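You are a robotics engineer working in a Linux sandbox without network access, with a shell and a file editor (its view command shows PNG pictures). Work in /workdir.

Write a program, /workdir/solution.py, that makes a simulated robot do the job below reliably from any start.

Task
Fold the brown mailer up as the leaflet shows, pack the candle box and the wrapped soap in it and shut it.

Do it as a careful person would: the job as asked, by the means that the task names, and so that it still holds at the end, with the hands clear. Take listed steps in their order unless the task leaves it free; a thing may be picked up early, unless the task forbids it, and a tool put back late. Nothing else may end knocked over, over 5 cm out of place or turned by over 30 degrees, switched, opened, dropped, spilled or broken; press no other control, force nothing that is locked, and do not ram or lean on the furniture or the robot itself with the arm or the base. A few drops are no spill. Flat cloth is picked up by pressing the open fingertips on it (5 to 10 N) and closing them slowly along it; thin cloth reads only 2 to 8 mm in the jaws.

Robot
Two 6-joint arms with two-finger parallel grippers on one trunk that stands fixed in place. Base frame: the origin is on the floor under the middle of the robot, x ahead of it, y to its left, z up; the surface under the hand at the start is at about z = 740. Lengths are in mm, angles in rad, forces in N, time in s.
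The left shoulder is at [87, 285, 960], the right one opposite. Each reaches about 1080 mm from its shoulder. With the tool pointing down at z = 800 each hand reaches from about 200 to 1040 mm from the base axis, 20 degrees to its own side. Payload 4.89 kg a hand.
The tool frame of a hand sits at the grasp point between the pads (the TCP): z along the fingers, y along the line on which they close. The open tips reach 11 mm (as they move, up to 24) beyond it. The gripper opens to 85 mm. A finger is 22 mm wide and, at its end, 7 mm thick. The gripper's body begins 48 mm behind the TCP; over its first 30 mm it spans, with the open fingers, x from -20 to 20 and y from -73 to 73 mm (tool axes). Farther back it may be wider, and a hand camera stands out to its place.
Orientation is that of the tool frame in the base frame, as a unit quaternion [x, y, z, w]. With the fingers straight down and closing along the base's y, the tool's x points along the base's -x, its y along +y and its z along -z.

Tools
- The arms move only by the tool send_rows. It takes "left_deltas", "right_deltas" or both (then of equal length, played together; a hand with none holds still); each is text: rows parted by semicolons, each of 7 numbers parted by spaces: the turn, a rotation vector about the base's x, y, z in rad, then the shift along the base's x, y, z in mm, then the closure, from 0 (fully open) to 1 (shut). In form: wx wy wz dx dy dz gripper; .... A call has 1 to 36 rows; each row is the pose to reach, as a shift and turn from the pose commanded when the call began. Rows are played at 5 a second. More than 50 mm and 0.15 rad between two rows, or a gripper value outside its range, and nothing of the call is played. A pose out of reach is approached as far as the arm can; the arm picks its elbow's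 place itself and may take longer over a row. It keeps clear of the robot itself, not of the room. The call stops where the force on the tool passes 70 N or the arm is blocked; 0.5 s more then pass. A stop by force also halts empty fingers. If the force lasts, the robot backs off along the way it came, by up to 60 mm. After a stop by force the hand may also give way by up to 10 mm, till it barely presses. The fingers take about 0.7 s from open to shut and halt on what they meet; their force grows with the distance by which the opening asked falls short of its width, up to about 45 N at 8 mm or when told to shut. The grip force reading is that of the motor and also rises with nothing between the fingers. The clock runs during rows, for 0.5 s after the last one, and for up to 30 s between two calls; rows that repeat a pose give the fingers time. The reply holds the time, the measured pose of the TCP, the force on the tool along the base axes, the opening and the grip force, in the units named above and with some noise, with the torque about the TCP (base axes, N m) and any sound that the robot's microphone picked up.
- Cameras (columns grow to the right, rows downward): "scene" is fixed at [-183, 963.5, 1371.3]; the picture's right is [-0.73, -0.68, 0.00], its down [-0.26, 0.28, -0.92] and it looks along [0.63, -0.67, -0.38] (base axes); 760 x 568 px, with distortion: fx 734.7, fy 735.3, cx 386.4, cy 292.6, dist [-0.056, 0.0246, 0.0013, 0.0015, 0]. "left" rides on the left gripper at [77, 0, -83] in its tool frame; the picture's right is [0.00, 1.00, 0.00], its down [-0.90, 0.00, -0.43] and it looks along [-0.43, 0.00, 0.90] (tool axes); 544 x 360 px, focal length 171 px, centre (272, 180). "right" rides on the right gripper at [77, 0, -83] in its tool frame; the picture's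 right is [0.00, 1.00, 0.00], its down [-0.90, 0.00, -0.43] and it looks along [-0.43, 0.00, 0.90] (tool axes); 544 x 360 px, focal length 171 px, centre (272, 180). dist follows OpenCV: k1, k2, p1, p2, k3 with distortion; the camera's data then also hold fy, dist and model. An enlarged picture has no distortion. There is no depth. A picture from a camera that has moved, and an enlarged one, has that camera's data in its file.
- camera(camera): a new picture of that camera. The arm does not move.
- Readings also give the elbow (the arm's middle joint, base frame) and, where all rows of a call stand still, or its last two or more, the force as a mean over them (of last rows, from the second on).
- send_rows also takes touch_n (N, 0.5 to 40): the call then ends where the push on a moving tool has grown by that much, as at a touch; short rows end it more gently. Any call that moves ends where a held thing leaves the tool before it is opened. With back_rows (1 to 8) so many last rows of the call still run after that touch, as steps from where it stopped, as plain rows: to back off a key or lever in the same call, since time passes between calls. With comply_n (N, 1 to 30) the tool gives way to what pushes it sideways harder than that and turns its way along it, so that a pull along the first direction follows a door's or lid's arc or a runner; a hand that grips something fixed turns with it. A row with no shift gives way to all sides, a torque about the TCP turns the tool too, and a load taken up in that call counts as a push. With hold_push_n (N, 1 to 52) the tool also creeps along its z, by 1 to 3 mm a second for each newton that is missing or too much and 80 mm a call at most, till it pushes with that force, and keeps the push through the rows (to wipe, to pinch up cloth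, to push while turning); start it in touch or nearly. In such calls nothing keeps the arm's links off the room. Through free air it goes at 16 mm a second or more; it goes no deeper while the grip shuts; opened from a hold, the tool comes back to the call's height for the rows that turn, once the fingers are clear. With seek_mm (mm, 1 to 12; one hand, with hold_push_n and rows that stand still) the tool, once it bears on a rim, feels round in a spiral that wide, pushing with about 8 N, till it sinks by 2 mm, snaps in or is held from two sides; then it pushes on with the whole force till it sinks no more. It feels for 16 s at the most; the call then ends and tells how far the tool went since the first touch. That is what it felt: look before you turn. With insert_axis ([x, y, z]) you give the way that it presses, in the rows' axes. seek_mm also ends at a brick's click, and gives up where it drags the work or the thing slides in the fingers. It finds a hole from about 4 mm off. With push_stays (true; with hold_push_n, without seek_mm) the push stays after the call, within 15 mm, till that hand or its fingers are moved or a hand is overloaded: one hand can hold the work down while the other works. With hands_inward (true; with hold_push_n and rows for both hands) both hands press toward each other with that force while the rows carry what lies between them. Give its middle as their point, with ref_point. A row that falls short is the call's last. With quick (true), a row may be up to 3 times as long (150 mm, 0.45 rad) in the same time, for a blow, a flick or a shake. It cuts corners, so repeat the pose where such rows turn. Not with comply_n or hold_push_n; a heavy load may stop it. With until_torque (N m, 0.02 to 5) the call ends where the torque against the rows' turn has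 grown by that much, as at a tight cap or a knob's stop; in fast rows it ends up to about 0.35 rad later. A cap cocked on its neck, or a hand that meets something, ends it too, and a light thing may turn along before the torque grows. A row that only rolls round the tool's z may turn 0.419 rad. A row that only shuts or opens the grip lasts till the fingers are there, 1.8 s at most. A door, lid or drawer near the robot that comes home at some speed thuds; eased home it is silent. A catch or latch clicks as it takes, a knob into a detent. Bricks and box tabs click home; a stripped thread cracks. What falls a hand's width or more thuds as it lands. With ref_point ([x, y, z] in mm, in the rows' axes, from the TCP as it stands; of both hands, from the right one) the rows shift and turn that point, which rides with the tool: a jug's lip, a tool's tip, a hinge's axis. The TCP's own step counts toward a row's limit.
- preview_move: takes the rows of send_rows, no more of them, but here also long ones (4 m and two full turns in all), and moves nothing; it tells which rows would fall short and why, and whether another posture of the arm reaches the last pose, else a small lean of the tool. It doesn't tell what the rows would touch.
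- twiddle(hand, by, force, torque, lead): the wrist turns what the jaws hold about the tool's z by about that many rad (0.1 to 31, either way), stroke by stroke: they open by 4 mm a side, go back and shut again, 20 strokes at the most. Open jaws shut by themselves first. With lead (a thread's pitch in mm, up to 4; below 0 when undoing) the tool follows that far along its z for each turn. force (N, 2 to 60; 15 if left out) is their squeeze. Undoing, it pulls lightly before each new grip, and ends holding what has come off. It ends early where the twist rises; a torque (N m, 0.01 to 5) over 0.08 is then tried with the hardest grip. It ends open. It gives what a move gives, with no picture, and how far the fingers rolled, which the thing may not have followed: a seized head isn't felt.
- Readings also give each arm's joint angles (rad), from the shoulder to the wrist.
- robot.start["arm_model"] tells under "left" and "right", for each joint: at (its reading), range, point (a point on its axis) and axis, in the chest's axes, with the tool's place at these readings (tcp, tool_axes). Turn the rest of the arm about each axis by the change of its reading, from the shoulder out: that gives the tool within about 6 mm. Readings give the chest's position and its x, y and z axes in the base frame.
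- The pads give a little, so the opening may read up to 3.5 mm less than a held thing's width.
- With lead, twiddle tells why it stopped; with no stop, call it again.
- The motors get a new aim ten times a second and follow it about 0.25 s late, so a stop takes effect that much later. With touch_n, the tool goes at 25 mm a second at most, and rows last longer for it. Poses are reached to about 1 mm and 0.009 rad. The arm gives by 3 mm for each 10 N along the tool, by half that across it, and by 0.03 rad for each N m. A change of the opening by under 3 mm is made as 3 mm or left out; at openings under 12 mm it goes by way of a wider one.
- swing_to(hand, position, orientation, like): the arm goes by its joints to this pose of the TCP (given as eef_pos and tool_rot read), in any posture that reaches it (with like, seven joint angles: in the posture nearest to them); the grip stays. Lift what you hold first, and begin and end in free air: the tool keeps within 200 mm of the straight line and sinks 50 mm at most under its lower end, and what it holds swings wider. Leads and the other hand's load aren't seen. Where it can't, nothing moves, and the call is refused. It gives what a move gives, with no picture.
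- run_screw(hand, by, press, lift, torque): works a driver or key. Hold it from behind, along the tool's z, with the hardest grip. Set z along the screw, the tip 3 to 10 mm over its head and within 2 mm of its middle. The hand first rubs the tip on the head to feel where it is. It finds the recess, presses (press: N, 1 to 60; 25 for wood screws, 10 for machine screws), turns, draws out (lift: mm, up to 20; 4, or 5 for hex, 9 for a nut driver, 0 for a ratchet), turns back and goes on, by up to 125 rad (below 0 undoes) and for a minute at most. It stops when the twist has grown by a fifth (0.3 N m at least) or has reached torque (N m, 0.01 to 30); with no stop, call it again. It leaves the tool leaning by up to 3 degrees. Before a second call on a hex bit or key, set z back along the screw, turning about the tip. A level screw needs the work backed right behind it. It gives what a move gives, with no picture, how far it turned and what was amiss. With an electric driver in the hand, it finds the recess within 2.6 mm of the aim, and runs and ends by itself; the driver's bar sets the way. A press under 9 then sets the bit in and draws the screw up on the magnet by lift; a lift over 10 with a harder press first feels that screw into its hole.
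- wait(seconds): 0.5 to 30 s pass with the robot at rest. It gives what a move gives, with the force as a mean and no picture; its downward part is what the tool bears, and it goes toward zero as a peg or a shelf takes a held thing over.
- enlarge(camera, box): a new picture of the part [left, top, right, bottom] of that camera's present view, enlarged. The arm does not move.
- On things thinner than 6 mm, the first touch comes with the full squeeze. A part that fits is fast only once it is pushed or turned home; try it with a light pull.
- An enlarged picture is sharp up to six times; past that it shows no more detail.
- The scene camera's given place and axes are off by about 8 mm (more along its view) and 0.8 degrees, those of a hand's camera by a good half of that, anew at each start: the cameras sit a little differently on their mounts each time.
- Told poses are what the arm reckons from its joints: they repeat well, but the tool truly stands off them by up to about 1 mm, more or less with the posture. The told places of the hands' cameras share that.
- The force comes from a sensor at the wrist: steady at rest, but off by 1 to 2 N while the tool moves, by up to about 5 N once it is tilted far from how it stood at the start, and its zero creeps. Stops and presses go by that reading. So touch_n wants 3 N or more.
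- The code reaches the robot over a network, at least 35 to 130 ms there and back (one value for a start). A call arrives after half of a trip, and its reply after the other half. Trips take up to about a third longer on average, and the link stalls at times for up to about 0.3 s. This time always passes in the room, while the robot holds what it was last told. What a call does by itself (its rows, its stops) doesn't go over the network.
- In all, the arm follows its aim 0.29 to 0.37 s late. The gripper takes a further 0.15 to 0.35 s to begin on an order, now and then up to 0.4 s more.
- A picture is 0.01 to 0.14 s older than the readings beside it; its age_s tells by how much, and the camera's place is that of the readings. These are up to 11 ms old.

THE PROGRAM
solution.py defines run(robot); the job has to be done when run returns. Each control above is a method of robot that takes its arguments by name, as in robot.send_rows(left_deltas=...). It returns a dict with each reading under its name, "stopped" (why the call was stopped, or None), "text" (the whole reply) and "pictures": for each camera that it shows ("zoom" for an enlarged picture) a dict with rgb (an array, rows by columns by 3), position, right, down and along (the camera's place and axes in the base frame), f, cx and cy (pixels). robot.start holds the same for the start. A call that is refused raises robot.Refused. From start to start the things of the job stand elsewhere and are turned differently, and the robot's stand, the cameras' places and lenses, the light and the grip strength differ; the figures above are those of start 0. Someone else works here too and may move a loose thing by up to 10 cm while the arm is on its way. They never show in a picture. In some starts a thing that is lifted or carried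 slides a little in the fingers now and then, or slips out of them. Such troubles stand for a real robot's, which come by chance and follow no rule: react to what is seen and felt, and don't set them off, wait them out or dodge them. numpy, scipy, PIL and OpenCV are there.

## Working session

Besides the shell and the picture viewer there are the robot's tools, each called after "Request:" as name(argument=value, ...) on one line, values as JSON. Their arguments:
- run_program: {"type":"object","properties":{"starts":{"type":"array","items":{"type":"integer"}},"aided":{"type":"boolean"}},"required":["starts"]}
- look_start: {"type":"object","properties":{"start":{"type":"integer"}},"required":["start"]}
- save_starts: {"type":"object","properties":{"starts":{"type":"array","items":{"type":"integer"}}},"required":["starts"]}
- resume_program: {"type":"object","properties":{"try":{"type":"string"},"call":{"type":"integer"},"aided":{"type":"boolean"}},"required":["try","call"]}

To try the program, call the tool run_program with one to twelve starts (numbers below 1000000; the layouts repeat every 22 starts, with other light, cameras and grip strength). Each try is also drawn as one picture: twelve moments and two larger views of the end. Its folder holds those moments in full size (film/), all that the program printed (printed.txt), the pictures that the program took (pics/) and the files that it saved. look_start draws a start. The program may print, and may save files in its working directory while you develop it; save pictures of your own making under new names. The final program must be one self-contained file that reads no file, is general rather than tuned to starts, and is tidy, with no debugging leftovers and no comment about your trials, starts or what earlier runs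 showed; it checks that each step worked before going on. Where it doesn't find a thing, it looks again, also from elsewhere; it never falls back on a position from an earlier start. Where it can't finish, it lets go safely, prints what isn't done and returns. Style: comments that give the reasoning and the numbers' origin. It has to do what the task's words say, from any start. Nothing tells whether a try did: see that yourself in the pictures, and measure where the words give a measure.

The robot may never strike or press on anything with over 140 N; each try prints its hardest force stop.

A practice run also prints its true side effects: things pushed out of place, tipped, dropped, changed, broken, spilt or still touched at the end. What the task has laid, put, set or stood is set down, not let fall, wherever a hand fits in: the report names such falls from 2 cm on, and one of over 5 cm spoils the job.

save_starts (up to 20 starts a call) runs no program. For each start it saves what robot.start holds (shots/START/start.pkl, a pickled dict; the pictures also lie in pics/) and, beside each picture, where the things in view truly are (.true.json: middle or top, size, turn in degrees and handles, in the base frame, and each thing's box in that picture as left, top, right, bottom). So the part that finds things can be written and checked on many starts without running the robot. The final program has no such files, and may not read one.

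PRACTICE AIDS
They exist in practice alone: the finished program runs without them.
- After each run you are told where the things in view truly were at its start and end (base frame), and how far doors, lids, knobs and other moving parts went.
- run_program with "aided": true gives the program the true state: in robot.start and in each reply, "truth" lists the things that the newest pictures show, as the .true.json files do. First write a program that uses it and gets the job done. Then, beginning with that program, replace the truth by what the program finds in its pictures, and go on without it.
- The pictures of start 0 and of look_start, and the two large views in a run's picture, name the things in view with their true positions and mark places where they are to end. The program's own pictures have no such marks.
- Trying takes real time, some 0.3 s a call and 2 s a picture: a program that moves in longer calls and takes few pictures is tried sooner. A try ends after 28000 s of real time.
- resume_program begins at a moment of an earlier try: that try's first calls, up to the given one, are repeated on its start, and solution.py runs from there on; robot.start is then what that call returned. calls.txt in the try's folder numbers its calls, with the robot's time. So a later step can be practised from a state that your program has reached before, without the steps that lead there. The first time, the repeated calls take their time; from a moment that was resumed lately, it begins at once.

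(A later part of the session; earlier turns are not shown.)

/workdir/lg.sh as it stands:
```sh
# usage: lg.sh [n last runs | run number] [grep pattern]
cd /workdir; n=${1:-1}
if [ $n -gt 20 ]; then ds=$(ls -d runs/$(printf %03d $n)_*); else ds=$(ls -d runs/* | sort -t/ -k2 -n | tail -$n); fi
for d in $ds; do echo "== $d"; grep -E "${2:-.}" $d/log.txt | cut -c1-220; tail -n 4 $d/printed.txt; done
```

Request:
run_program(starts=[2206,2210,2202], aided=true)

```text
start 2206: the program ran to its end; ended at 760 s after 288 calls; force stops 0; side effects: none; picture: runs/064_start2206/film.png
truly, at the start (base frame, mm): brown mailer middle [723.0, 77.0, 741.0], turned -99.0 degrees; candle box middle [856.0, 368.0, 749.0], turned -36.0 degrees; brown mailer inside top [727.0, 76.0, 743.0], turned -99.0 degrees; wrapped soap middle [705.0, -262.0, 750.0], turned -110.0 degrees; brown mailer right inner wall middle [692.0, -130.0, 741.0], turned to 0.0 degrees (shut 90.0, open 0.0); brown mailer left inner wall middle [754.0, 284.0, 741.0], turned to 0.0 degrees (shut 90.0, open 0.0); brown mailer left front ear middle [652.0, 221.0, 741.0], turned to -0.0 degrees (shut 90.0, open 0.0); brown mailer left wall top middle [749.0, 250.0, 741.0], turned to 0.0 degrees (shut 90.0, open 0.0); brown mailer right wall top middle [697.0, -96.0, 741.0], turned to 0.0 degrees (shut 90.0, open 0.0); brown mailer left outer wall middle [744.0, 215.0, 741.0], turned to 0.0 degrees (shut 90.0, open 0.0); brown mailer right outer wall middle [702.0, -62.0, 741.0], turned to 0.0 degrees (shut 90.0, open 0.0); brown mailer right back ear middle [794.0, -68.0, 741.0], turned to 0.0 degrees (shut 90.0, open 0.0); brown mailer right front ear middle [613.0, -40.0, 741.0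], turned to -0.0 degrees (shut 90.0, open 0.0); brown mailer left back ear middle [833.0, 194.0, 741.0], turned to 0.0 degrees (shut 90.0, open 0.0); brown mailer front wall middle [631.0, 91.0, 741.0], turned to 0.0 degrees (shut 90.0, open 0.0); brown mailer right lid wing middle [888.0, -70.0, 741.0], turned to 0.0 degrees (shut 90.0, open 0.0)
truly, at the end (base frame, mm): brown mailer middle [680.0, -4.0, 741.0], turned -90.0 degrees; brown mailer right wall top middle [681.0, -110.0, 804.0], turned to 93.5 degrees (shut 90.0, open 0.0); brown mailer left wall top middle [680.0, 101.0, 804.0], turned to 93.7 degrees (shut 90.0, open 0.0); brown mailer right outer wall middle [681.0, -113.0, 773.0], turned to 89.6 degrees (shut 90.0, open 0.0); brown mailer right front ear middle [646.0, -110.0, 772.0], turned to 89.5 degrees (shut 90.0, open 0.0); brown mailer left outer wall middle [680.0, 104.0, 773.0], turned to 89.6 degrees (shut 90.0, open 0.0); brown mailer right lid wing middle [680.0, -101.0, 780.0], turned to 89.8 degrees (shut 90.0, open 0.0); brown mailer right inner wall middle [681.0, -106.0, 773.0], turned to 85.8 degrees (shut 90.0, open 0.0); brown mailer left lid wing middle [679.0, 91.0, 780.0], turned to 94.0 degrees (shut 90.0, open 0.0); brown mailer left inner wall middle [680.0, 97.0, 773.0], turned to 85.7 degrees (shut 90.0, open 0.0); brown mailer lid middle [680.0, -4.0, 804.0], turned to 89.5 degrees (shut 90.0, open 0.0); brown mailer tuck flap middle [621.0, -5.0, 775.0], turned to 90.2 degrees (shut 90.0, open 0.0); brown mailer front wall middle [618.0, -5.0, 773.0], turned to 89.2 degrees (shut 90.0, open 0.0); brown mailer back wall middle [741.0, -4.0, 773.0], turned to 91.2 degrees (shut 90.0, open 0.0); stamp tin lid middle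 [1015.0, -450.0, 778.0], turned -90.0 degrees; stamp tin middle [1015.0, -450.0, 760.0], turned -90.0 degrees
truly, parts that move: brown mailer right inner wall turns from 90 (shut) to 0 (open) degrees: 0 at the start, 0 to 110.1 on the way, 85.8 at the end; brown mailer left inner wall turns from 90 (shut) to 0 (open) degrees: 0 at the start, 0 to 108.9 on the way, 85.7 at the end; brown mailer left front ear turns from 90 (shut) to 0 (open) degrees: -0 at the start, -9.9 to 161 on the way, 89.5 at the end; brown mailer left wall top turns from 90 (shut) to 0 (open) degrees: 0 at the start, -0.3 to 98.1 on the way, 93.7 at the end; brown mailer right wall top turns from 90 (shut) to 0 (open) degrees: 0 at the start, -0.1 to 97.9 on the way, 93.5 at the end; brown mailer left outer wall turns from 90 (shut) to 0 (open) degrees: 0 at the start, 0 to 90.4 on the way, 89.6 at the end; brown mailer right outer wall turns from 90 (shut) to 0 (open) degrees: 0 at the start, 0 to 90.4 on the way, 89.6 at the end; brown mailer right back ear turns from 90 (shut) to 0 (open) degrees: 0 at the start, -18.2 to 162.1 on the way, 89.6 at the end

start 2210: the program ran to its end; ended at 824 s after 307 calls; force stops 0; side effects: none; picture: runs/064_start2210/film.png
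truly, at the start (base frame, mm): brown mailer middle [646.0, 32.0, 741.0], turned -72.0 degrees; candle box middle [645.0, 362.0, 749.0], turned -120.0 degrees; brown mailer inside top [650.0, 33.0, 743.0], turned -72.0 degrees; wrapped soap middle [587.0, -336.0, 750.0], turned -48.0 degrees; brown mailer right front ear middle [601.0, -123.0, 741.0], turned to -0.0 degrees (shut 90.0, open 0.0); brown mailer right inner wall middle [712.0, -167.0, 741.0], turned to 0.0 degrees (shut 90.0, open 0.0); brown mailer left inner wall middle [580.0, 230.0, 741.0], turned to 0.0 degrees (shut 90.0, open 0.0); brown mailer right wall top middle [701.0, -134.0, 741.0], turned to 0.0 degrees (shut 90.0, open 0.0); brown mailer left wall top middle [591.0, 198.0, 741.0], turned to 0.0 degrees (shut 90.0, open 0.0); brown mailer right outer wall middle [690.0, -101.0, 741.0], turned to 0.0 degrees (shut 90.0, open 0.0); brown mailer left back ear middle [691.0, 186.0, 741.0], turned to 0.0 degrees (shut 90.0, open 0.0); brown mailer left outer wall middle [602.0, 165.0, 741.0], turned to 0.0 degrees (shut 90.0, open 0.0); brown mailer left lid wing middle [784.0, 204.0, 741.0], turned to 0.0 degrees (shut 90.0, open 0.0); brown mailer front wall middle [558.0, 2.0, 741.0], turned to 0.0 degrees (shut 90.0, open 0.0); brown mailer left front ear middle [517.0, 129.0, 741.0], turned to -0.0 degrees (shut 90.0, open 0.0); brown mailer right back ear middle [775.0, -65.0, 741.0], turned to 0.0 degrees (shut 90.0, open 0.0)
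truly, at the end (base frame, mm): brown mailer right wall top middle [608.0, -117.0, 804.0], turned to 93.3 degrees (shut 90.0, open 0.0); brown mailer left wall top middle [652.0, 88.0, 804.0], turned to 93.2 degrees (shut 90.0, open 0.0); brown mailer right outer wall middle [607.0, -121.0, 773.0], turned to 89.6 degrees (shut 90.0, open 0.0); brown mailer right lid wing middle [609.0, -108.0, 780.0], turned to 92.9 degrees (shut 90.0, open 0.0); brown mailer right inner wall middle [609.0, -114.0, 773.0], turned to 86.0 degrees (shut 90.0, open 0.0); brown mailer left outer wall middle [653.0, 92.0, 773.0], turned to 89.6 degrees (shut 90.0, open 0.0); brown mailer left lid wing middle [650.0, 80.0, 780.0], turned to 90.9 degrees (shut 90.0, open 0.0); brown mailer left inner wall middle [651.0, 85.0, 773.0], turned to 86.2 degrees (shut 90.0, open 0.0); brown mailer lid middle [630.0, -15.0, 804.0], turned to 89.5 degrees (shut 90.0, open 0.0); brown mailer tuck flap middle [572.0, -2.0, 775.0], turned to 90.1 degrees (shut 90.0, open 0.0); brown mailer front wall middle [570.0, -2.0, 773.0], turned to 89.1 degrees (shut 90.0, open 0.0); brown mailer back wall middle [690.0, -27.0, 773.0], turned to 91.2 degrees (shut 90.0, open 0.0)
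truly, parts that move: brown mailer right front ear turns from 90 (shut) to 0 (open) degrees: -0 at the start, -12.4 to 161 on the way, 89.5 at the end; brown mailer right inner wall turns from 90 (shut) to 0 (open) degrees: 0 at the start, 0 to 108.5 on the way, 86 at the end; brown mailer left inner wall turns from 90 (shut) to 0 (open) degrees: 0 at the start, 0 to 109.1 on the way, 86.2 at the end; brown mailer right wall top turns from 90 (shut) to 0 (open) degrees: 0 at the start, -0.1 to 97.8 on the way, 93.3 at the end; brown mailer left wall top turns from 90 (shut) to 0 (open) degrees: 0 at the start, -0.3 to 98.8 on the way, 93.2 at the end; brown mailer right outer wall turns from 90 (shut) to 0 (open) degrees: 0 at the start, 0 to 90.4 on the way, 89.6 at the end; brown mailer left back ear turns from 90 (shut) to 0 (open) degrees: 0 at the start, -16.6 to 161.3 on the way, 89.6 at the end; brown mailer left outer wall turns from 90 (shut) to 0 (open) degrees: 0 at the start, 0 to 90.4 on the way, 89.6 at the end
Trying to shut the lid: the holding hand has lost the card.
Trying to shut the lid: the fold has not taken.

start 2202: the program ran to its end; ended at 747 s after 279 calls; force stops 0; side effects: none; picture: runs/064_start2202/film.png
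truly, at the start (base frame, mm): brown mailer middle [634.0, -88.0, 741.0], turned -100.0 degrees; candle box middle [610.0, 306.0, 749.0], turned 125.0 degrees; brown mailer inside top [638.0, -89.0, 743.0], turned -100.0 degrees; wrapped soap middle [623.0, -494.0, 750.0], turned 11.0 degrees; brown mailer right inner wall middle [597.0, -294.0, 741.0], turned to 0.0 degrees (shut 90.0, open 0.0); brown mailer right wall top middle [603.0, -260.0, 741.0], turned to 0.0 degrees (shut 90.0, open 0.0); brown mailer right front ear middle [520.0, -202.0, 741.0], turned to -0.0 degrees (shut 90.0, open 0.0); brown mailer right outer wall middle [609.0, -226.0, 741.0], turned to 0.0 degrees (shut 90.0, open 0.0); brown mailer left front ear middle [567.0, 59.0, 741.0], turned to -0.0 degrees (shut 90.0, open 0.0); brown mailer left wall top middle [665.0, 84.0, 741.0], turned to 0.0 degrees (shut 90.0, open 0.0); brown mailer left inner wall middle [671.0, 118.0, 741.0], turned to 0.0 degrees (shut 90.0, open 0.0); brown mailer left outer wall middle [658.0, 50.0, 741.0], turned to 0.0 degrees (shut 90.0, open 0.0); brown mailer right back ear middle [701.0, -234.0, 741.0], turned to 0.0 degrees (shut 90.0, open 0.0); brown mailer front wall middle [542.0, -72.0, 741.0], turned to 0.0 degrees (shut 90.0, open 0.0); brown mailer left back ear middle [747.0, 26.0, 741.0], turned to 0.0 degrees (shut 90.0, open 0.0); brown mailer right lid wing middle [795.0, -239.0, 741.0], turned to 0.0 degrees (shut 90.0, open 0.0)
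truly, at the end (base frame, mm): brown mailer right wall top middle [602.0, -111.0, 804.0], turned to 93.5 degrees (shut 90.0, open 0.0); brown mailer left wall top middle [624.0, 99.0, 804.0], turned to 93.8 degrees (shut 90.0, open 0.0); brown mailer right outer wall middle [601.0, -114.0, 773.0], turned to 89.6 degrees (shut 90.0, open 0.0); brown mailer right lid wing middle [602.0, -101.0, 781.0], turned to 93.1 degrees (shut 90.0, open 0.0); brown mailer right inner wall middle [602.0, -107.0, 773.0], turned to 85.8 degrees (shut 90.0, open 0.0); brown mailer left outer wall middle [624.0, 102.0, 773.0], turned to 89.6 degrees (shut 90.0, open 0.0); brown mailer left lid wing middle [622.0, 89.0, 781.0], turned to 93.7 degrees (shut 90.0, open 0.0); brown mailer left inner wall middle [623.0, 95.0, 773.0], turned to 85.5 degrees (shut 90.0, open 0.0); brown mailer lid middle [613.0, -6.0, 804.0], turned to 89.3 degrees (shut 90.0, open 0.0); brown mailer tuck flap middle [554.0, 0.0, 776.0], turned to 90.3 degrees (shut 90.0, open 0.0); brown mailer front wall middle [551.0, 0.0, 773.0], turned to 89.3 degrees (shut 90.0, open 0.0); brown mailer back wall middle [673.0, -12.0, 773.0], turned to 91.1 degrees (shut 90.0, open 0.0)
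truly, parts that move: brown mailer right inner wall turns from 90 (shut) to 0 (open) degrees: 0 at the start, 0 to 109.2 on the way, 85.8 at the end; brown mailer right wall top turns from 90 (shut) to 0 (open) degrees: 0 at the start, -0.3 to 97.6 on the way, 93.5 at the end; brown mailer right front ear turns from 90 (shut) to 0 (open) degrees: -0 at the start, -9.4 to 161.1 on the way, 89.5 at the end; brown mailer right outer wall turns from 90 (shut) to 0 (open) degrees: 0 at the start, 0 to 90.4 on the way, 89.6 at the end; brown mailer left front ear turns from 90 (shut) to 0 (open) degrees: -0 at the start, -9.4 to 161.5 on the way, 89.5 at the end; brown mailer left wall top turns from 90 (shut) to 0 (open) degrees: 0 at the start, -0.3 to 99.1 on the way, 93.8 at the end; brown mailer left inner wall turns from 90 (shut) to 0 (open) degrees: 0 at the start, 0 to 108.3 on the way, 85.5 at the end; brown mailer left outer wall turns from 90 (shut) to 0 (open) degrees: 0 at the start, 0 to 90.4 on the way, 89.6 at the end
```

```bash
cd /workdir; ls; sh lg.sh 64 'TROUBLE|>>|bear_down|shut:|crease_tuck|LOOK' | head -150
```

```text
dev
fin
final.py
lg.sh
mk.sh
old
pics
runs
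shots
solution.py
start0
tmp
== runs/064_start2202
  LOOK survey 633.5 -89.1 -100.2 err -0.5 -1.1 -0.2  edge 452.0 0.0 0.0 0.0 0.0 0.0 0.0; 0.0 0.0 0.0 0.0 0.0 0.0;
  LOOK look 567.0 -31.8 -95.5 err -0.0 -1.8 -0.5 
  LOOK look 530.9 -2.2 -91.3 err -0.1 -0.2 -0.3 
  LOOK look 531.0 -2.5 -91.3 err 0.0 -0.5 -0.3 
  LOOK calibrate 531.6 -2.6 -91.1 err 0.6 -0.6 -0.1  edge 456.0 -0.9 2.9 6.7 0.1 -0.3 0.0; 1.1 1.0 2.0 0.1 0.0 0.2;
  LOOK look 532.0 -2.4 -91.1 err 1.0 -0.4 -0.1 
  bear_down:2 #46 r[62 16 8] F[-1 -4 32] w52 g8 (1) d[-0 -0 0] 
      >> stopped in row 3 (right hand): the held thing left the tool; the commanded pose is now the measured one
  LOOK look 533.2 -1.0 -91.3 err 0.2 -0.0 -0.3 F=75/75
  bear_down:2 #70 l[-50 -17 2] F[-2 -6 32] w73 g14 (-2) d[-3 -0 0] L=3 B=4
      >> stopped in row 3 (left hand): the held thing left the tool; the commanded pose is now the measured one
  bear_down:2 #77 l[-205 -0 7] F[1 -8 34] w86 g1 (-0) d[-4 2 1] 
  LOOK look 533.1 2.5 -90.9 err 0.1 -0.5 0.1 B=78/78 F=75/75 L=0/1 Rbe=-7/-6 Lbe=-6/-6 Rfe=-7/-1 Lfe=-0/-1
  LOOK look 624.8 1.4 -90.3 err -0.2 0.4 -0.3 B=75/74 F=74/75 L=1/1 Rbe=-7/-6 Lbe=-6/-6 Rfe=-0/-1 Lfe=0/-1
  bear_down:2 #99 l[-44 -8 2] F[-1 -9 33] w63 g12 (0) d[0 0 0] 
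      >> stopped in row 3 (left hand): the held thing left the tool; the commanded pose is now the measured one
  LOOK look 625.3 1.1 -90.4 err 0.3 0.1 -0.4 Rbe=89/87 Rfe=90/84 B=67/66 F=65/65 L=-0/1 Lbe=-7/-6 Lfe=0/-1
  bear_down:2 #113 r[45 -8 2] F[1 -8 32] w63 g12 (1) d[0 -0 0] 
      >> stopped in row 3 (right hand): the held thing left the tool; the commanded pose is now the measured one
  LOOK look 625.7 1.0 -90.5 err 0.7 -0.0 -0.5 Lbe=84/84 Lfe=79/84 Rbe=89/87 Rfe=91/84 B=68/67 F=65/66 L=0/1
      >> heard: click, click
  LOOK look 625.4 0.9 -90.9 err 0.4 -0.1 0.1 Ro=92/90 Rt=100/94 Ri=85/86 Lbe=80/82 Lfe=79/82 Rbe=90/90 Rfe=90/90 B=88/88 F=90/90 L=-1/-1
      >> heard: click, click
  LOOK look 625.6 -0.1 -91.4 err 0.6 -0.1 -0.4 Lo=91/90 Lt=100/94 Li=85/86 Ro=92/90 Rt=101/94 Ri=85/86 Lbe=90/90 Lfe=90/90 Rbe=90/90 Rfe=90/90 B=90/88 F=90/90 L=-1/-1
  LOOK look 624.2 -1.3 -92.3 err 0.2 -0.3 -0.3 Lo=91/90 Lt=101/94 Li=85/86 Ro=92/90 Rt=101/94 Ri=85/86 Lbe=90/90 Lfe=90/90 Rbe=90/90 Rfe=90/90 B=89/89 F=89/89 L=-2/-2
  LOOK look 624.3 -1.5 -92.3 err 0.3 -0.5 -0.3 Lo=91/90 Lt=101/94 Li=85/86 Ro=92/90 Rt=101/94 Ri=85/86 Lbe=90/90 Lfe=90/90 Rbe=90/90 Rfe=90/90 B=90/89 F=89/89 L=-2/-2
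  bear_down:2 #226 r[111 -18 63] F[2 -5 33] w63 g12 (1) d[-0 -0 0] 
      >> stopped in row 3 (right hand): the held thing left the tool; the commanded pose is now the measured one
  LOOK look 623.7 -0.7 -91.4 err 0.7 0.3 -0.4 Lw=97/94 Lo=91/90 Lt=101/94 Li=85/86 Ro=92/90 Rt=102/94 Ri=85/86 Lbe=90/90 Lfe=90/90 Rbe=90/90 Rfe=90/90 B=90/89 F=89/89 L=-2/-2
  bear_down:2 #237 l[-111 -17 64] F[-2 -5 33] w63 g11 (-1) d[0 -1 0] 
      >> stopped in row 3 (left hand): the held thing left the tool; the commanded pose is now the measured one
  LOOK look 623.3 -1.3 -91.8 err 0.3 -0.3 0.2 Rw=93/93 Lw=97/94 Lo=90/90 Lt=101/94 Li=85/86 Ro=92/90 Rt=102/94 Ri=85/86 Lbe=90/90 Lfe=90/90 Rbe=90/90 Rfe=90/90 B=90/89 F=89/89 L=-2/-1
  bear_down:2 #248 l[-111 -17 64] F[-2 -5 33] w63 g12 (-1) d[-0 -0 -0] 
  crease_tuck:9 #249 r[20 66 201] F[-0 -1 -1] w50 g0 (31) d[-0 -0 -0] 
  crease_tuck:10 #250 r[19 66 201] F[-0 -0 -0] w3 g38 (31) d[-0 -0 -0] 
  crease_tuck:13 #251 r[19 83 198] F[-1 -4 2] w3 g37 (31) d[-0 -0 -0] T=26 L=-7 B=86
  crease_tuck:13 #252 r[19 72 185] F[-3 -4 1] w3 g38 (31) d[-0 1 1] T=91
  crease_tuck:13 #253 r[21 -56 138] F[-1 -2 1] w3 g38 (32) d[1 -0 -0] T=11 L=55 B=91
  crease_tuck:13 #254 r[21 -12 176] F[1 -3 -2] w3 g38 (32) d[1 1 -0] T=39 L=29
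  crease_tuck:14 #255 r[20 -11 176] F[-1 -1 -2] w40 g0 (32) d[1 1 -0] 
  crease_tuck:15 #256 r[169 -67 198] F[-1 -2 -2] w40 g0 (32) d[1 1 -0] L=27
      >> stopped in row 3 (left hand): the held thing left the tool; the commanded pose is now the measured one
  LOOK look 623.2 -2.7 -91.6 err 0.2 0.3 -0.6 L=25/26 T=40/38 Rw=92/93 Lw=92/94 Lo=91/90 Lt=102/94 Li=85/86 Ro=92/90 Rt=102/94 Ri=85/86 Lbe=90/90 Lfe=90/90 Rbe=90/90 Rfe=90/90 B=91/90 F=89/90
  bear_down:2 #264 l[-111 -17 63] F[-1 -4 33] w62 g11 (-1) d[1 -0 1] 
  shut:14 #265 r[15 -8 181] F[0 0 -1] w85 g0 (32) d[1 -0 -0] 
  shut:15 #266 r[16 16 135] F[4 19 15] w67 g38 (32) d[1 -5 -1] T=108 L=5
      >> stopped in row 8 (right hand): the held thing left the tool; the commanded pose is now the measured one
  shut:17 #268 r[14 -17 94] F[-1 -2 6] w56 g4 (31) d[2 -7 -2] T=128 L=51
  shut:18 #269 r[15 -26 79] F[-2 7 3] w57 g8 (31) d[3 -8 -3] L=66 T=125
      >> stopped in row 6 (right hand): the held thing left the tool; the commanded pose is now the measured one
  shut:21 #271 r[15 -68 77] F[-0 2 1] w54 g1 (31) d[4 -10 -4] T=97 L=81
  shut:22 #272 r[15 -69 65] F[-0 -0 2] w54 g1 (31) d[4 -10 -4] T=90 L=89
  shut:23 #273 r[15 -68 134] F[1 -0 -1] w54 g0 (31) d[4 -10 -4] 
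      >> stopped in row 3 (left hand): the held thing left the tool; the commanded pose is now the measured one
  LOOK look 613.2 -6.0 -96.1 err 0.2 0.0 -0.1 L=90/89 T=90/90 Rw=92/93 Lw=92/94 Lo=91/90 Lt=102/94 Li=85/86 Ro=92/90 Rt=103/94 Ri=85/86 Lbe=90/90 Lfe=90/90 Rbe=90/90 Rfe=90/90 B=92/91 F=89/89
== runs/064_start2206
  LOOK survey 726.2 78.6 -98.2 err 3.2 1.6 0.8  edge 560.0 0.0 0.0 0.0 0.0 0.0 0.0; 0.0 0.0 0.0 0.0 0.0 0.0;
  LOOK look 649.2 10.7 -91.0 err 6.2 2.7 0.0 
  LOOK look 634.7 0.5 -90.2 err 6.7 2.5 -0.2 
  LOOK look 634.7 0.4 -90.2 err 6.7 2.4 -0.2 
  LOOK calibrate 629.8 -1.7 -90.3 err 1.8 0.3 -0.3  edge 556.0 -1.3 -2.7 4.1 -0.1 -0.2 -0.9; -4.8 -0.3 3.9 0.5 -0.0 0.6;
  LOOK look 629.7 -2.0 -90.2 err 1.7 -0.0 -0.2 
  bear_down:2 #56 r[62 16 8] F[-3 -6 32] w52 g8 (-1) d[-0 -2 0] 
      >> stopped in row 3 (right hand): the held thing left the tool; the commanded pose is now the measured one
  LOOK look 631.7 -1.1 -90.2 err 1.7 -0.1 -0.2 F=74/75
  bear_down:2 #80 l[-50 -18 2] F[-4 -9 34] w71 g15 (1) d[-4 1 1] L=2
      >> stopped in row 3 (left hand): the held thing left the tool; the commanded pose is now the measured one
  bear_down:2 #87 l[-205 1 6] F[2 -3 34] w86 g10 (2) d[-5 2 2] 
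  LOOK look 633.7 3.0 -88.1 err 1.7 -1.0 -0.1 B=79/78 F=75/75 L=-1/1 Rbe=-7/-7 Lbe=-8/-7 Rfe=-1/-1 Lfe=-5/-1
  LOOK look 680.8 2.9 -89.8 err 1.8 -1.1 0.2 B=75/74 F=74/75 L=-0/1 Rbe=-8/-7 Lbe=-8/-7 Rfe=0/-1 Lfe=0/-1
  bear_down:2 #109 l[-44 -8 2] F[-2 -8 34] w61 g12 (1) d[-1 -2 -0] 
      >> stopped in row 3 (left hand): the held thing left the tool; the commanded pose is now the measured one
  LOOK look 681.5 4.0 -90.0 err 1.5 0.0 0.0 Rbe=84/87 Rfe=79/82 B=68/65 F=64/66 L=-3/1 Lbe=-11/-7 Lfe=0/-1
  bear_down:2 #123 r[45 -8 2] F[1 -9 33] w62 g13 (-1) d[0 -1 -0] 
      >> stopped in row 3 (right hand): the held thing left the tool; the commanded pose is now the measured one
  LOOK look 681.9 2.7 -90.1 err 1.9 -1.3 -0.1 Lbe=90/88 Lfe=90/87 Rbe=88/87 Rfe=78/82 B=67/66 F=65/66 L=-0/1
      >> heard: click, click
  LOOK look 683.0 2.7 -90.0 err 1.0 -0.3 -0.0 Ro=91/90 Rt=100/95 Ri=85/85 Lbe=88/85 Lfe=90/86 Rbe=90/90 Rfe=90/90 B=88/88 F=89/90 L=-2/-1
      >> heard: click, click
  LOOK look 684.5 1.7 -90.3 err 1.5 -0.3 -0.3 Lo=92/90 Lt=100/94 Li=85/86 Ro=91/90 Rt=100/94 Ri=85/86 Lbe=90/90 Lfe=90/90 Rbe=90/90 Rfe=90/90 B=90/88 F=89/90 L=-2/-1
  LOOK look 684.0 0.0 -90.5 err 2.0 0.0 -0.5 Lo=92/90 Lt=100/94 Li=85/86 Ro=91/90 Rt=101/94 Ri=85/86 Lbe=90/90 Lfe=90/90 Rbe=90/90 Rfe=89/90 B=90/89 F=89/89 L=-3/-2
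  LOOK look 684.1 0.0 -90.4 err 2.1 0.0 -0.4 Lo=92/90 Lt=101/94 Li=85/86 Ro=91/90 Rt=101/94 Ri=85/86 Lbe=90/90 Lfe=90/90 Rbe=90/90 Rfe=89/90 B=90/89 F=89/89 L=-3/-2
  bear_down:2 #236 r[111 -17 64] F[-1 -6 30] w61 g10 (-1) d[0 -1 0] 
      >> stopped in row 3 (right hand): the held thing left the tool; the commanded pose is now the measured one
  LOOK look 683.3 0.5 -89.6 err 1.3 -0.5 0.4 Lw=95/94 Lo=92/90 Lt=101/94 Li=85/86 Ro=91/90 Rt=102/94 Ri=85/86 Lbe=90/90 Lfe=90/90 Rbe=90/90 Rfe=89/90 B=89/89 F=89/89 L=-1/-2
  bear_down:2 #247 l[-111 -18 64] F[-0 -3 32] w62 g11 (1) d[-1 -1 -0] 
      >> stopped in row 3 (left hand): the held thing left the tool; the commanded pose is now the measured one
  LOOK look 683.2 0.5 -90.0 err 1.2 -0.5 0.0 Rw=90/90 Lw=95/94 Lo=92/90 Lt=101/94 Li=85/86 Ro=91/90 Rt=103/94 Ri=85/86 Lbe=90/90 Lfe=90/90 Rbe=90/90 Rfe=89/90 B=90/89 F=89/89 L=-2/-2
  bear_down:2 #258 l[-111 -17 64] F[-0 -3 31] w61 g11 (0) d[-1 -1 -0] 
  crease_tuck:9 #259 r[21 65 202] F[-1 -0 -0] w50 g0 (32) d[-1 -1 -0] 
  crease_tuck:10 #260 r[21 66 201] F[-0 -1 0] w3 g52 (32) d[-1 -1 -0] 
  crease_tuck:13 #261 r[21 85 198] F[1 -3 2] w3 g52 (31) d[-1 -1 -0] T=27 L=-8 B=86
  crease_tuck:13 #262 r[21 73 185] F[1 -1 4] w3 g52 (31) d[-1 -0 1] T=92
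  crease_tuck:13 #263 r[23 -54 141] F[1 -2 7] w3 g52 (31) d[0 -1 -0] T=13 L=54 B=91
  crease_tuck:13 #264 r[22 -10 177] F[4 -1 4] w3 g52 (31) d[0 -1 -0] T=40 L=29 B=89
  crease_tuck:14 #265 r[21 -10 176] F[-0 1 1] w40 g0 (31) d[0 -0 -0] 
  crease_tuck:15 #266 r[171 -66 199] F[-1 1 1] w40 g0 (32) d[0 -0 -0] 
      >> stopped in row 3 (left hand): the held thing left the tool; the commanded pose is now the measured one
  LOOK look 682.6 -2.2 -89.1 err 1.6 -0.2 -0.1 L=25/26 T=41/39 Rw=85/90 Lw=95/94 Lo=92/90 Lt=102/94 Li=85/86 Ro=91/90 Rt=103/94 Ri=85/86 Lbe=90/90 Lfe=90/90 Rbe=90/90 Rfe=89/90 B=91/90 F=89/90
  bear_down:2 #274 l[-111 -17 63] F[-0 -5 30] w61 g12 (-0) d[2 -1 0] 
  shut:14 #275 r[16 -7 181] F[-1 -1 1] w85 g0 (31) d[2 -1 0] 
  shut:15 #276 r[16 4 124] F[-0 1 1] w52 g5 (32) d[2 -3 -1] T=125 L=30 B=91
  shut:17 #277 r[15 -17 92] F[0 2 4] w52 g5 (31) d[2 -3 -1] L=57
  shut:18 #278 r[16 -29 79] F[-1 2 3] w52 g6 (32) d[2 -3 -1] T=115 L=71
      >> stopped in row 4 (right hand): the held thing left the tool; the commanded pose is now the measured one
  shut:21 #280 r[15 -68 77] F[-0 1 2] w54 g1 (32) d[2 -3 -1] T=97 L=82
  shut:22 #281 r[15 -68 65] F[1 -0 2] w54 g0 (32) d[2 -3 -1] T=90 L=90
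  shut:23 #282 r[16 -68 133] F[-0 -0 -0] w54 g0 (32) d[2 -3 -1] 
      >> stopped in row 3 (left hand): the held thing left the tool; the commanded pose is now the measured one
  LOOK look 682.0 -4.1 -89.7 err 2.0 -0.1 0.3 L=90/90 T=90/90 Rw=85/90 Lw=95/94 Lo=93/90 Lt=102/94 Li=85/86 Ro=90/90 Rt=104/94 Ri=86/86 Lbe=90/90 Lfe=90/90 Rbe=90/90 Rfe=89/90 B=91/91 F=90/89
== runs/064_start2210
  LOOK survey 648.2 25.2 -71.7 err 2.2 -6.8 0.3  edge 508.0 0.0 0.0 0.0 0.0 0.0 0.0; 0.0 0.0 0.0 0.0 0.0 0.0;
  LOOK look 597.8 15.9 -84.1 err -2.2 5.9 0.9 
  LOOK look 586.1 -11.0 -89.6 err 1.1 -7.0 0.4 
  LOOK look 586.4 -11.3 -89.7 err 1.4 -7.3 0.3 
  LOOK calibrate 585.8 -3.3 -89.8 err 0.8 0.7 0.2  edge 506.0 5.5 -2.0 2.1 -0.1 0.2 0.1; -2.1 4.5 -4.0 -0.1 -0.3 0.2;
  LOOK look 586.0 -2.9 -89.8 err 1.0 1.1 0.2 
  bear_down:2 #56 r[61 15 7] F[-1 -3 32] w52 g8 (1) d[1 -1 -0] 
      >> stopped in row 3 (right hand): the held thing left the tool; the commanded pose is now the measured one
  LOOK look 586.8 -1.8 -89.8 err 1.8 1.2 0.2 F=75/76
  bear_down:2 #80 l[-49 -18 3] F[-2 -7 31] w73 g14 (-2) d[-2 -1 1] L=3 B=4
      >> stopped in row 3 (left hand): the held thing left the tool; the commanded pose is now the measured one
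  bear_down:2 #87 l[-204 1 7] F[4 -3 31] w86 g8 (-3) d[-3 1 2] 
  LOOK look 586.7 2.1 -88.7 err 1.7 1.1 0.3 B=78/77 F=75/76 L=-1/1 Rbe=-7/-6 Lbe=-6/-6 Rfe=-2/-3 Lfe=-3/-3
  LOOK look 675.5 1.7 -90.0 err 1.5 0.7 -0.0 B=74/73 F=75/76 L=-0/1 Rbe=-6/-6 Lbe=-6/-6 Rfe=-2/-3 Lfe=-2/-3
  bear_down:2 #109 l[-44 -9 2] F[-1 -9 32] w63 g12 (-1) d[1 -1 0] 
      >> stopped in row 3 (left hand): the held thing left the tool; the commanded pose is now the measured one
  LOOK look 676.0 1.9 -90.1 err 1.0 0.9 -0.1 Rbe=87/84 Rfe=96/84 B=66/65 F=66/67 L=-0/1 Lbe=-6/-6 Lfe=-2/-3
  bear_down:2 #123 r[44 -8 1] F[1 -10 32] w62 g12 (1) d[1 -1 0] 
      >> stopped in row 3 (right hand): the held thing left the tool; the commanded pose is now the measured one
  LOOK look 676.5 1.7 -90.1 err 1.5 0.7 -0.1 Lbe=85/84 Lfe=85/84 Rbe=88/84 Rfe=97/84 B=66/66 F=65/66 L=0/1
      >> heard: click, click
  LOOK look 676.9 2.5 -90.3 err 0.9 0.5 -0.3 Ro=94/90 Rt=85/94 Ri=85/86 Lbe=82/82 Lfe=85/81 Rbe=90/90 Rfe=90/90 B=88/88 F=90/90 L=-1/-1
      >> heard: click, click
  LOOK look 678.1 1.9 -90.4 err 1.1 -0.1 -0.4 Lo=91/90 Lt=100/95 Li=90/85 Ro=94/90 Rt=85/94 Ri=85/86 Lbe=90/90 Lfe=90/90 Rbe=90/90 Rfe=90/90 B=90/89 F=89/90 L=-1/-1
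      >> stopped in row 5 (left hand): the force on the tool changed by as much as was asked; the commanded pose now lies on the row's line, as far along as the tool got
  LOOK look 676.9 0.6 -91.2 err 1.9 -0.4 -0.2 Lo=90/90 Lt=100/94 Li=90/86 Ro=94/90 Rt=85/94 Ri=85/86 Lbe=90/90 Lfe=90/90 Rbe=90/90 Rfe=90/90 B=90/89 F=89/89 L=-2/-2
  LOOK look 676.6 0.8 -91.2 err 1.6 -0.2 -0.2 Lo=90/90 Lt=100/94 Li=89/86 Ro=94/90 Rt=85/94 Ri=85/86 Lbe=90/90 Lfe=90/90 Rbe=90/90 Rfe=90/90 B=89/89 F=89/89 L=-2/-2
  bear_down:2 #236 r[110 -18 63] F[1 -4 33] w62 g12 (1) d[-0 -2 0] 
      >> stopped in row 3 (right hand): the held thing left the tool; the commanded pose is now the measured one
  LOOK look 675.9 1.6 -90.3 err 0.9 0.6 -0.3 Lw=91/91 Lo=91/90 Lt=100/94 Li=89/86 Ro=94/90 Rt=85/94 Ri=85/86 Lbe=90/90 Lfe=90/90 Rbe=90/90 Rfe=90/90 B=89/89 F=89/89 L=-1/-1
  bear_down:2 #247 l[-111 -17 64] F[-3 -4 32] w62 g10 (-0) d[1 -1 0] 
      >> stopped in row 3 (left hand): the held thing left the tool; the commanded pose is now the measured one
  LOOK look 675.8 1.5 -90.6 err 0.8 0.5 -0.6 Rw=94/93 Lw=92/91 Lo=91/90 Lt=100/94 Li=89/86 Ro=94/90 Rt=85/94 Ri=85/86 Lbe=90/90 Lfe=90/90 Rbe=90/90 Rfe=90/90 B=90/89 F=89/89 L=-2/-2
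  bear_down:2 #258 l[-112 -17 64] F[0 -4 32] w62 g11 (-1) d[1 -1 1] 
  crease_tuck:9 #259 r[20 65 201] F[-0 0 0] w50 g0 (32) d[1 -1 1] 
  crease_tuck:10 #260 r[20 65 201] F[0 -0 1] w3 g38 (32) d[1 -1 1] 
  crease_tuck:13 #261 r[20 84 198] F[0 -4 3] w3 g38 (31) d[1 -1 1] T=26 L=-7 B=86
  crease_tuck:13 #262 r[20 72 184] F[-1 -6 3] w3 g37 (31) d[1 0 1] T=91
```

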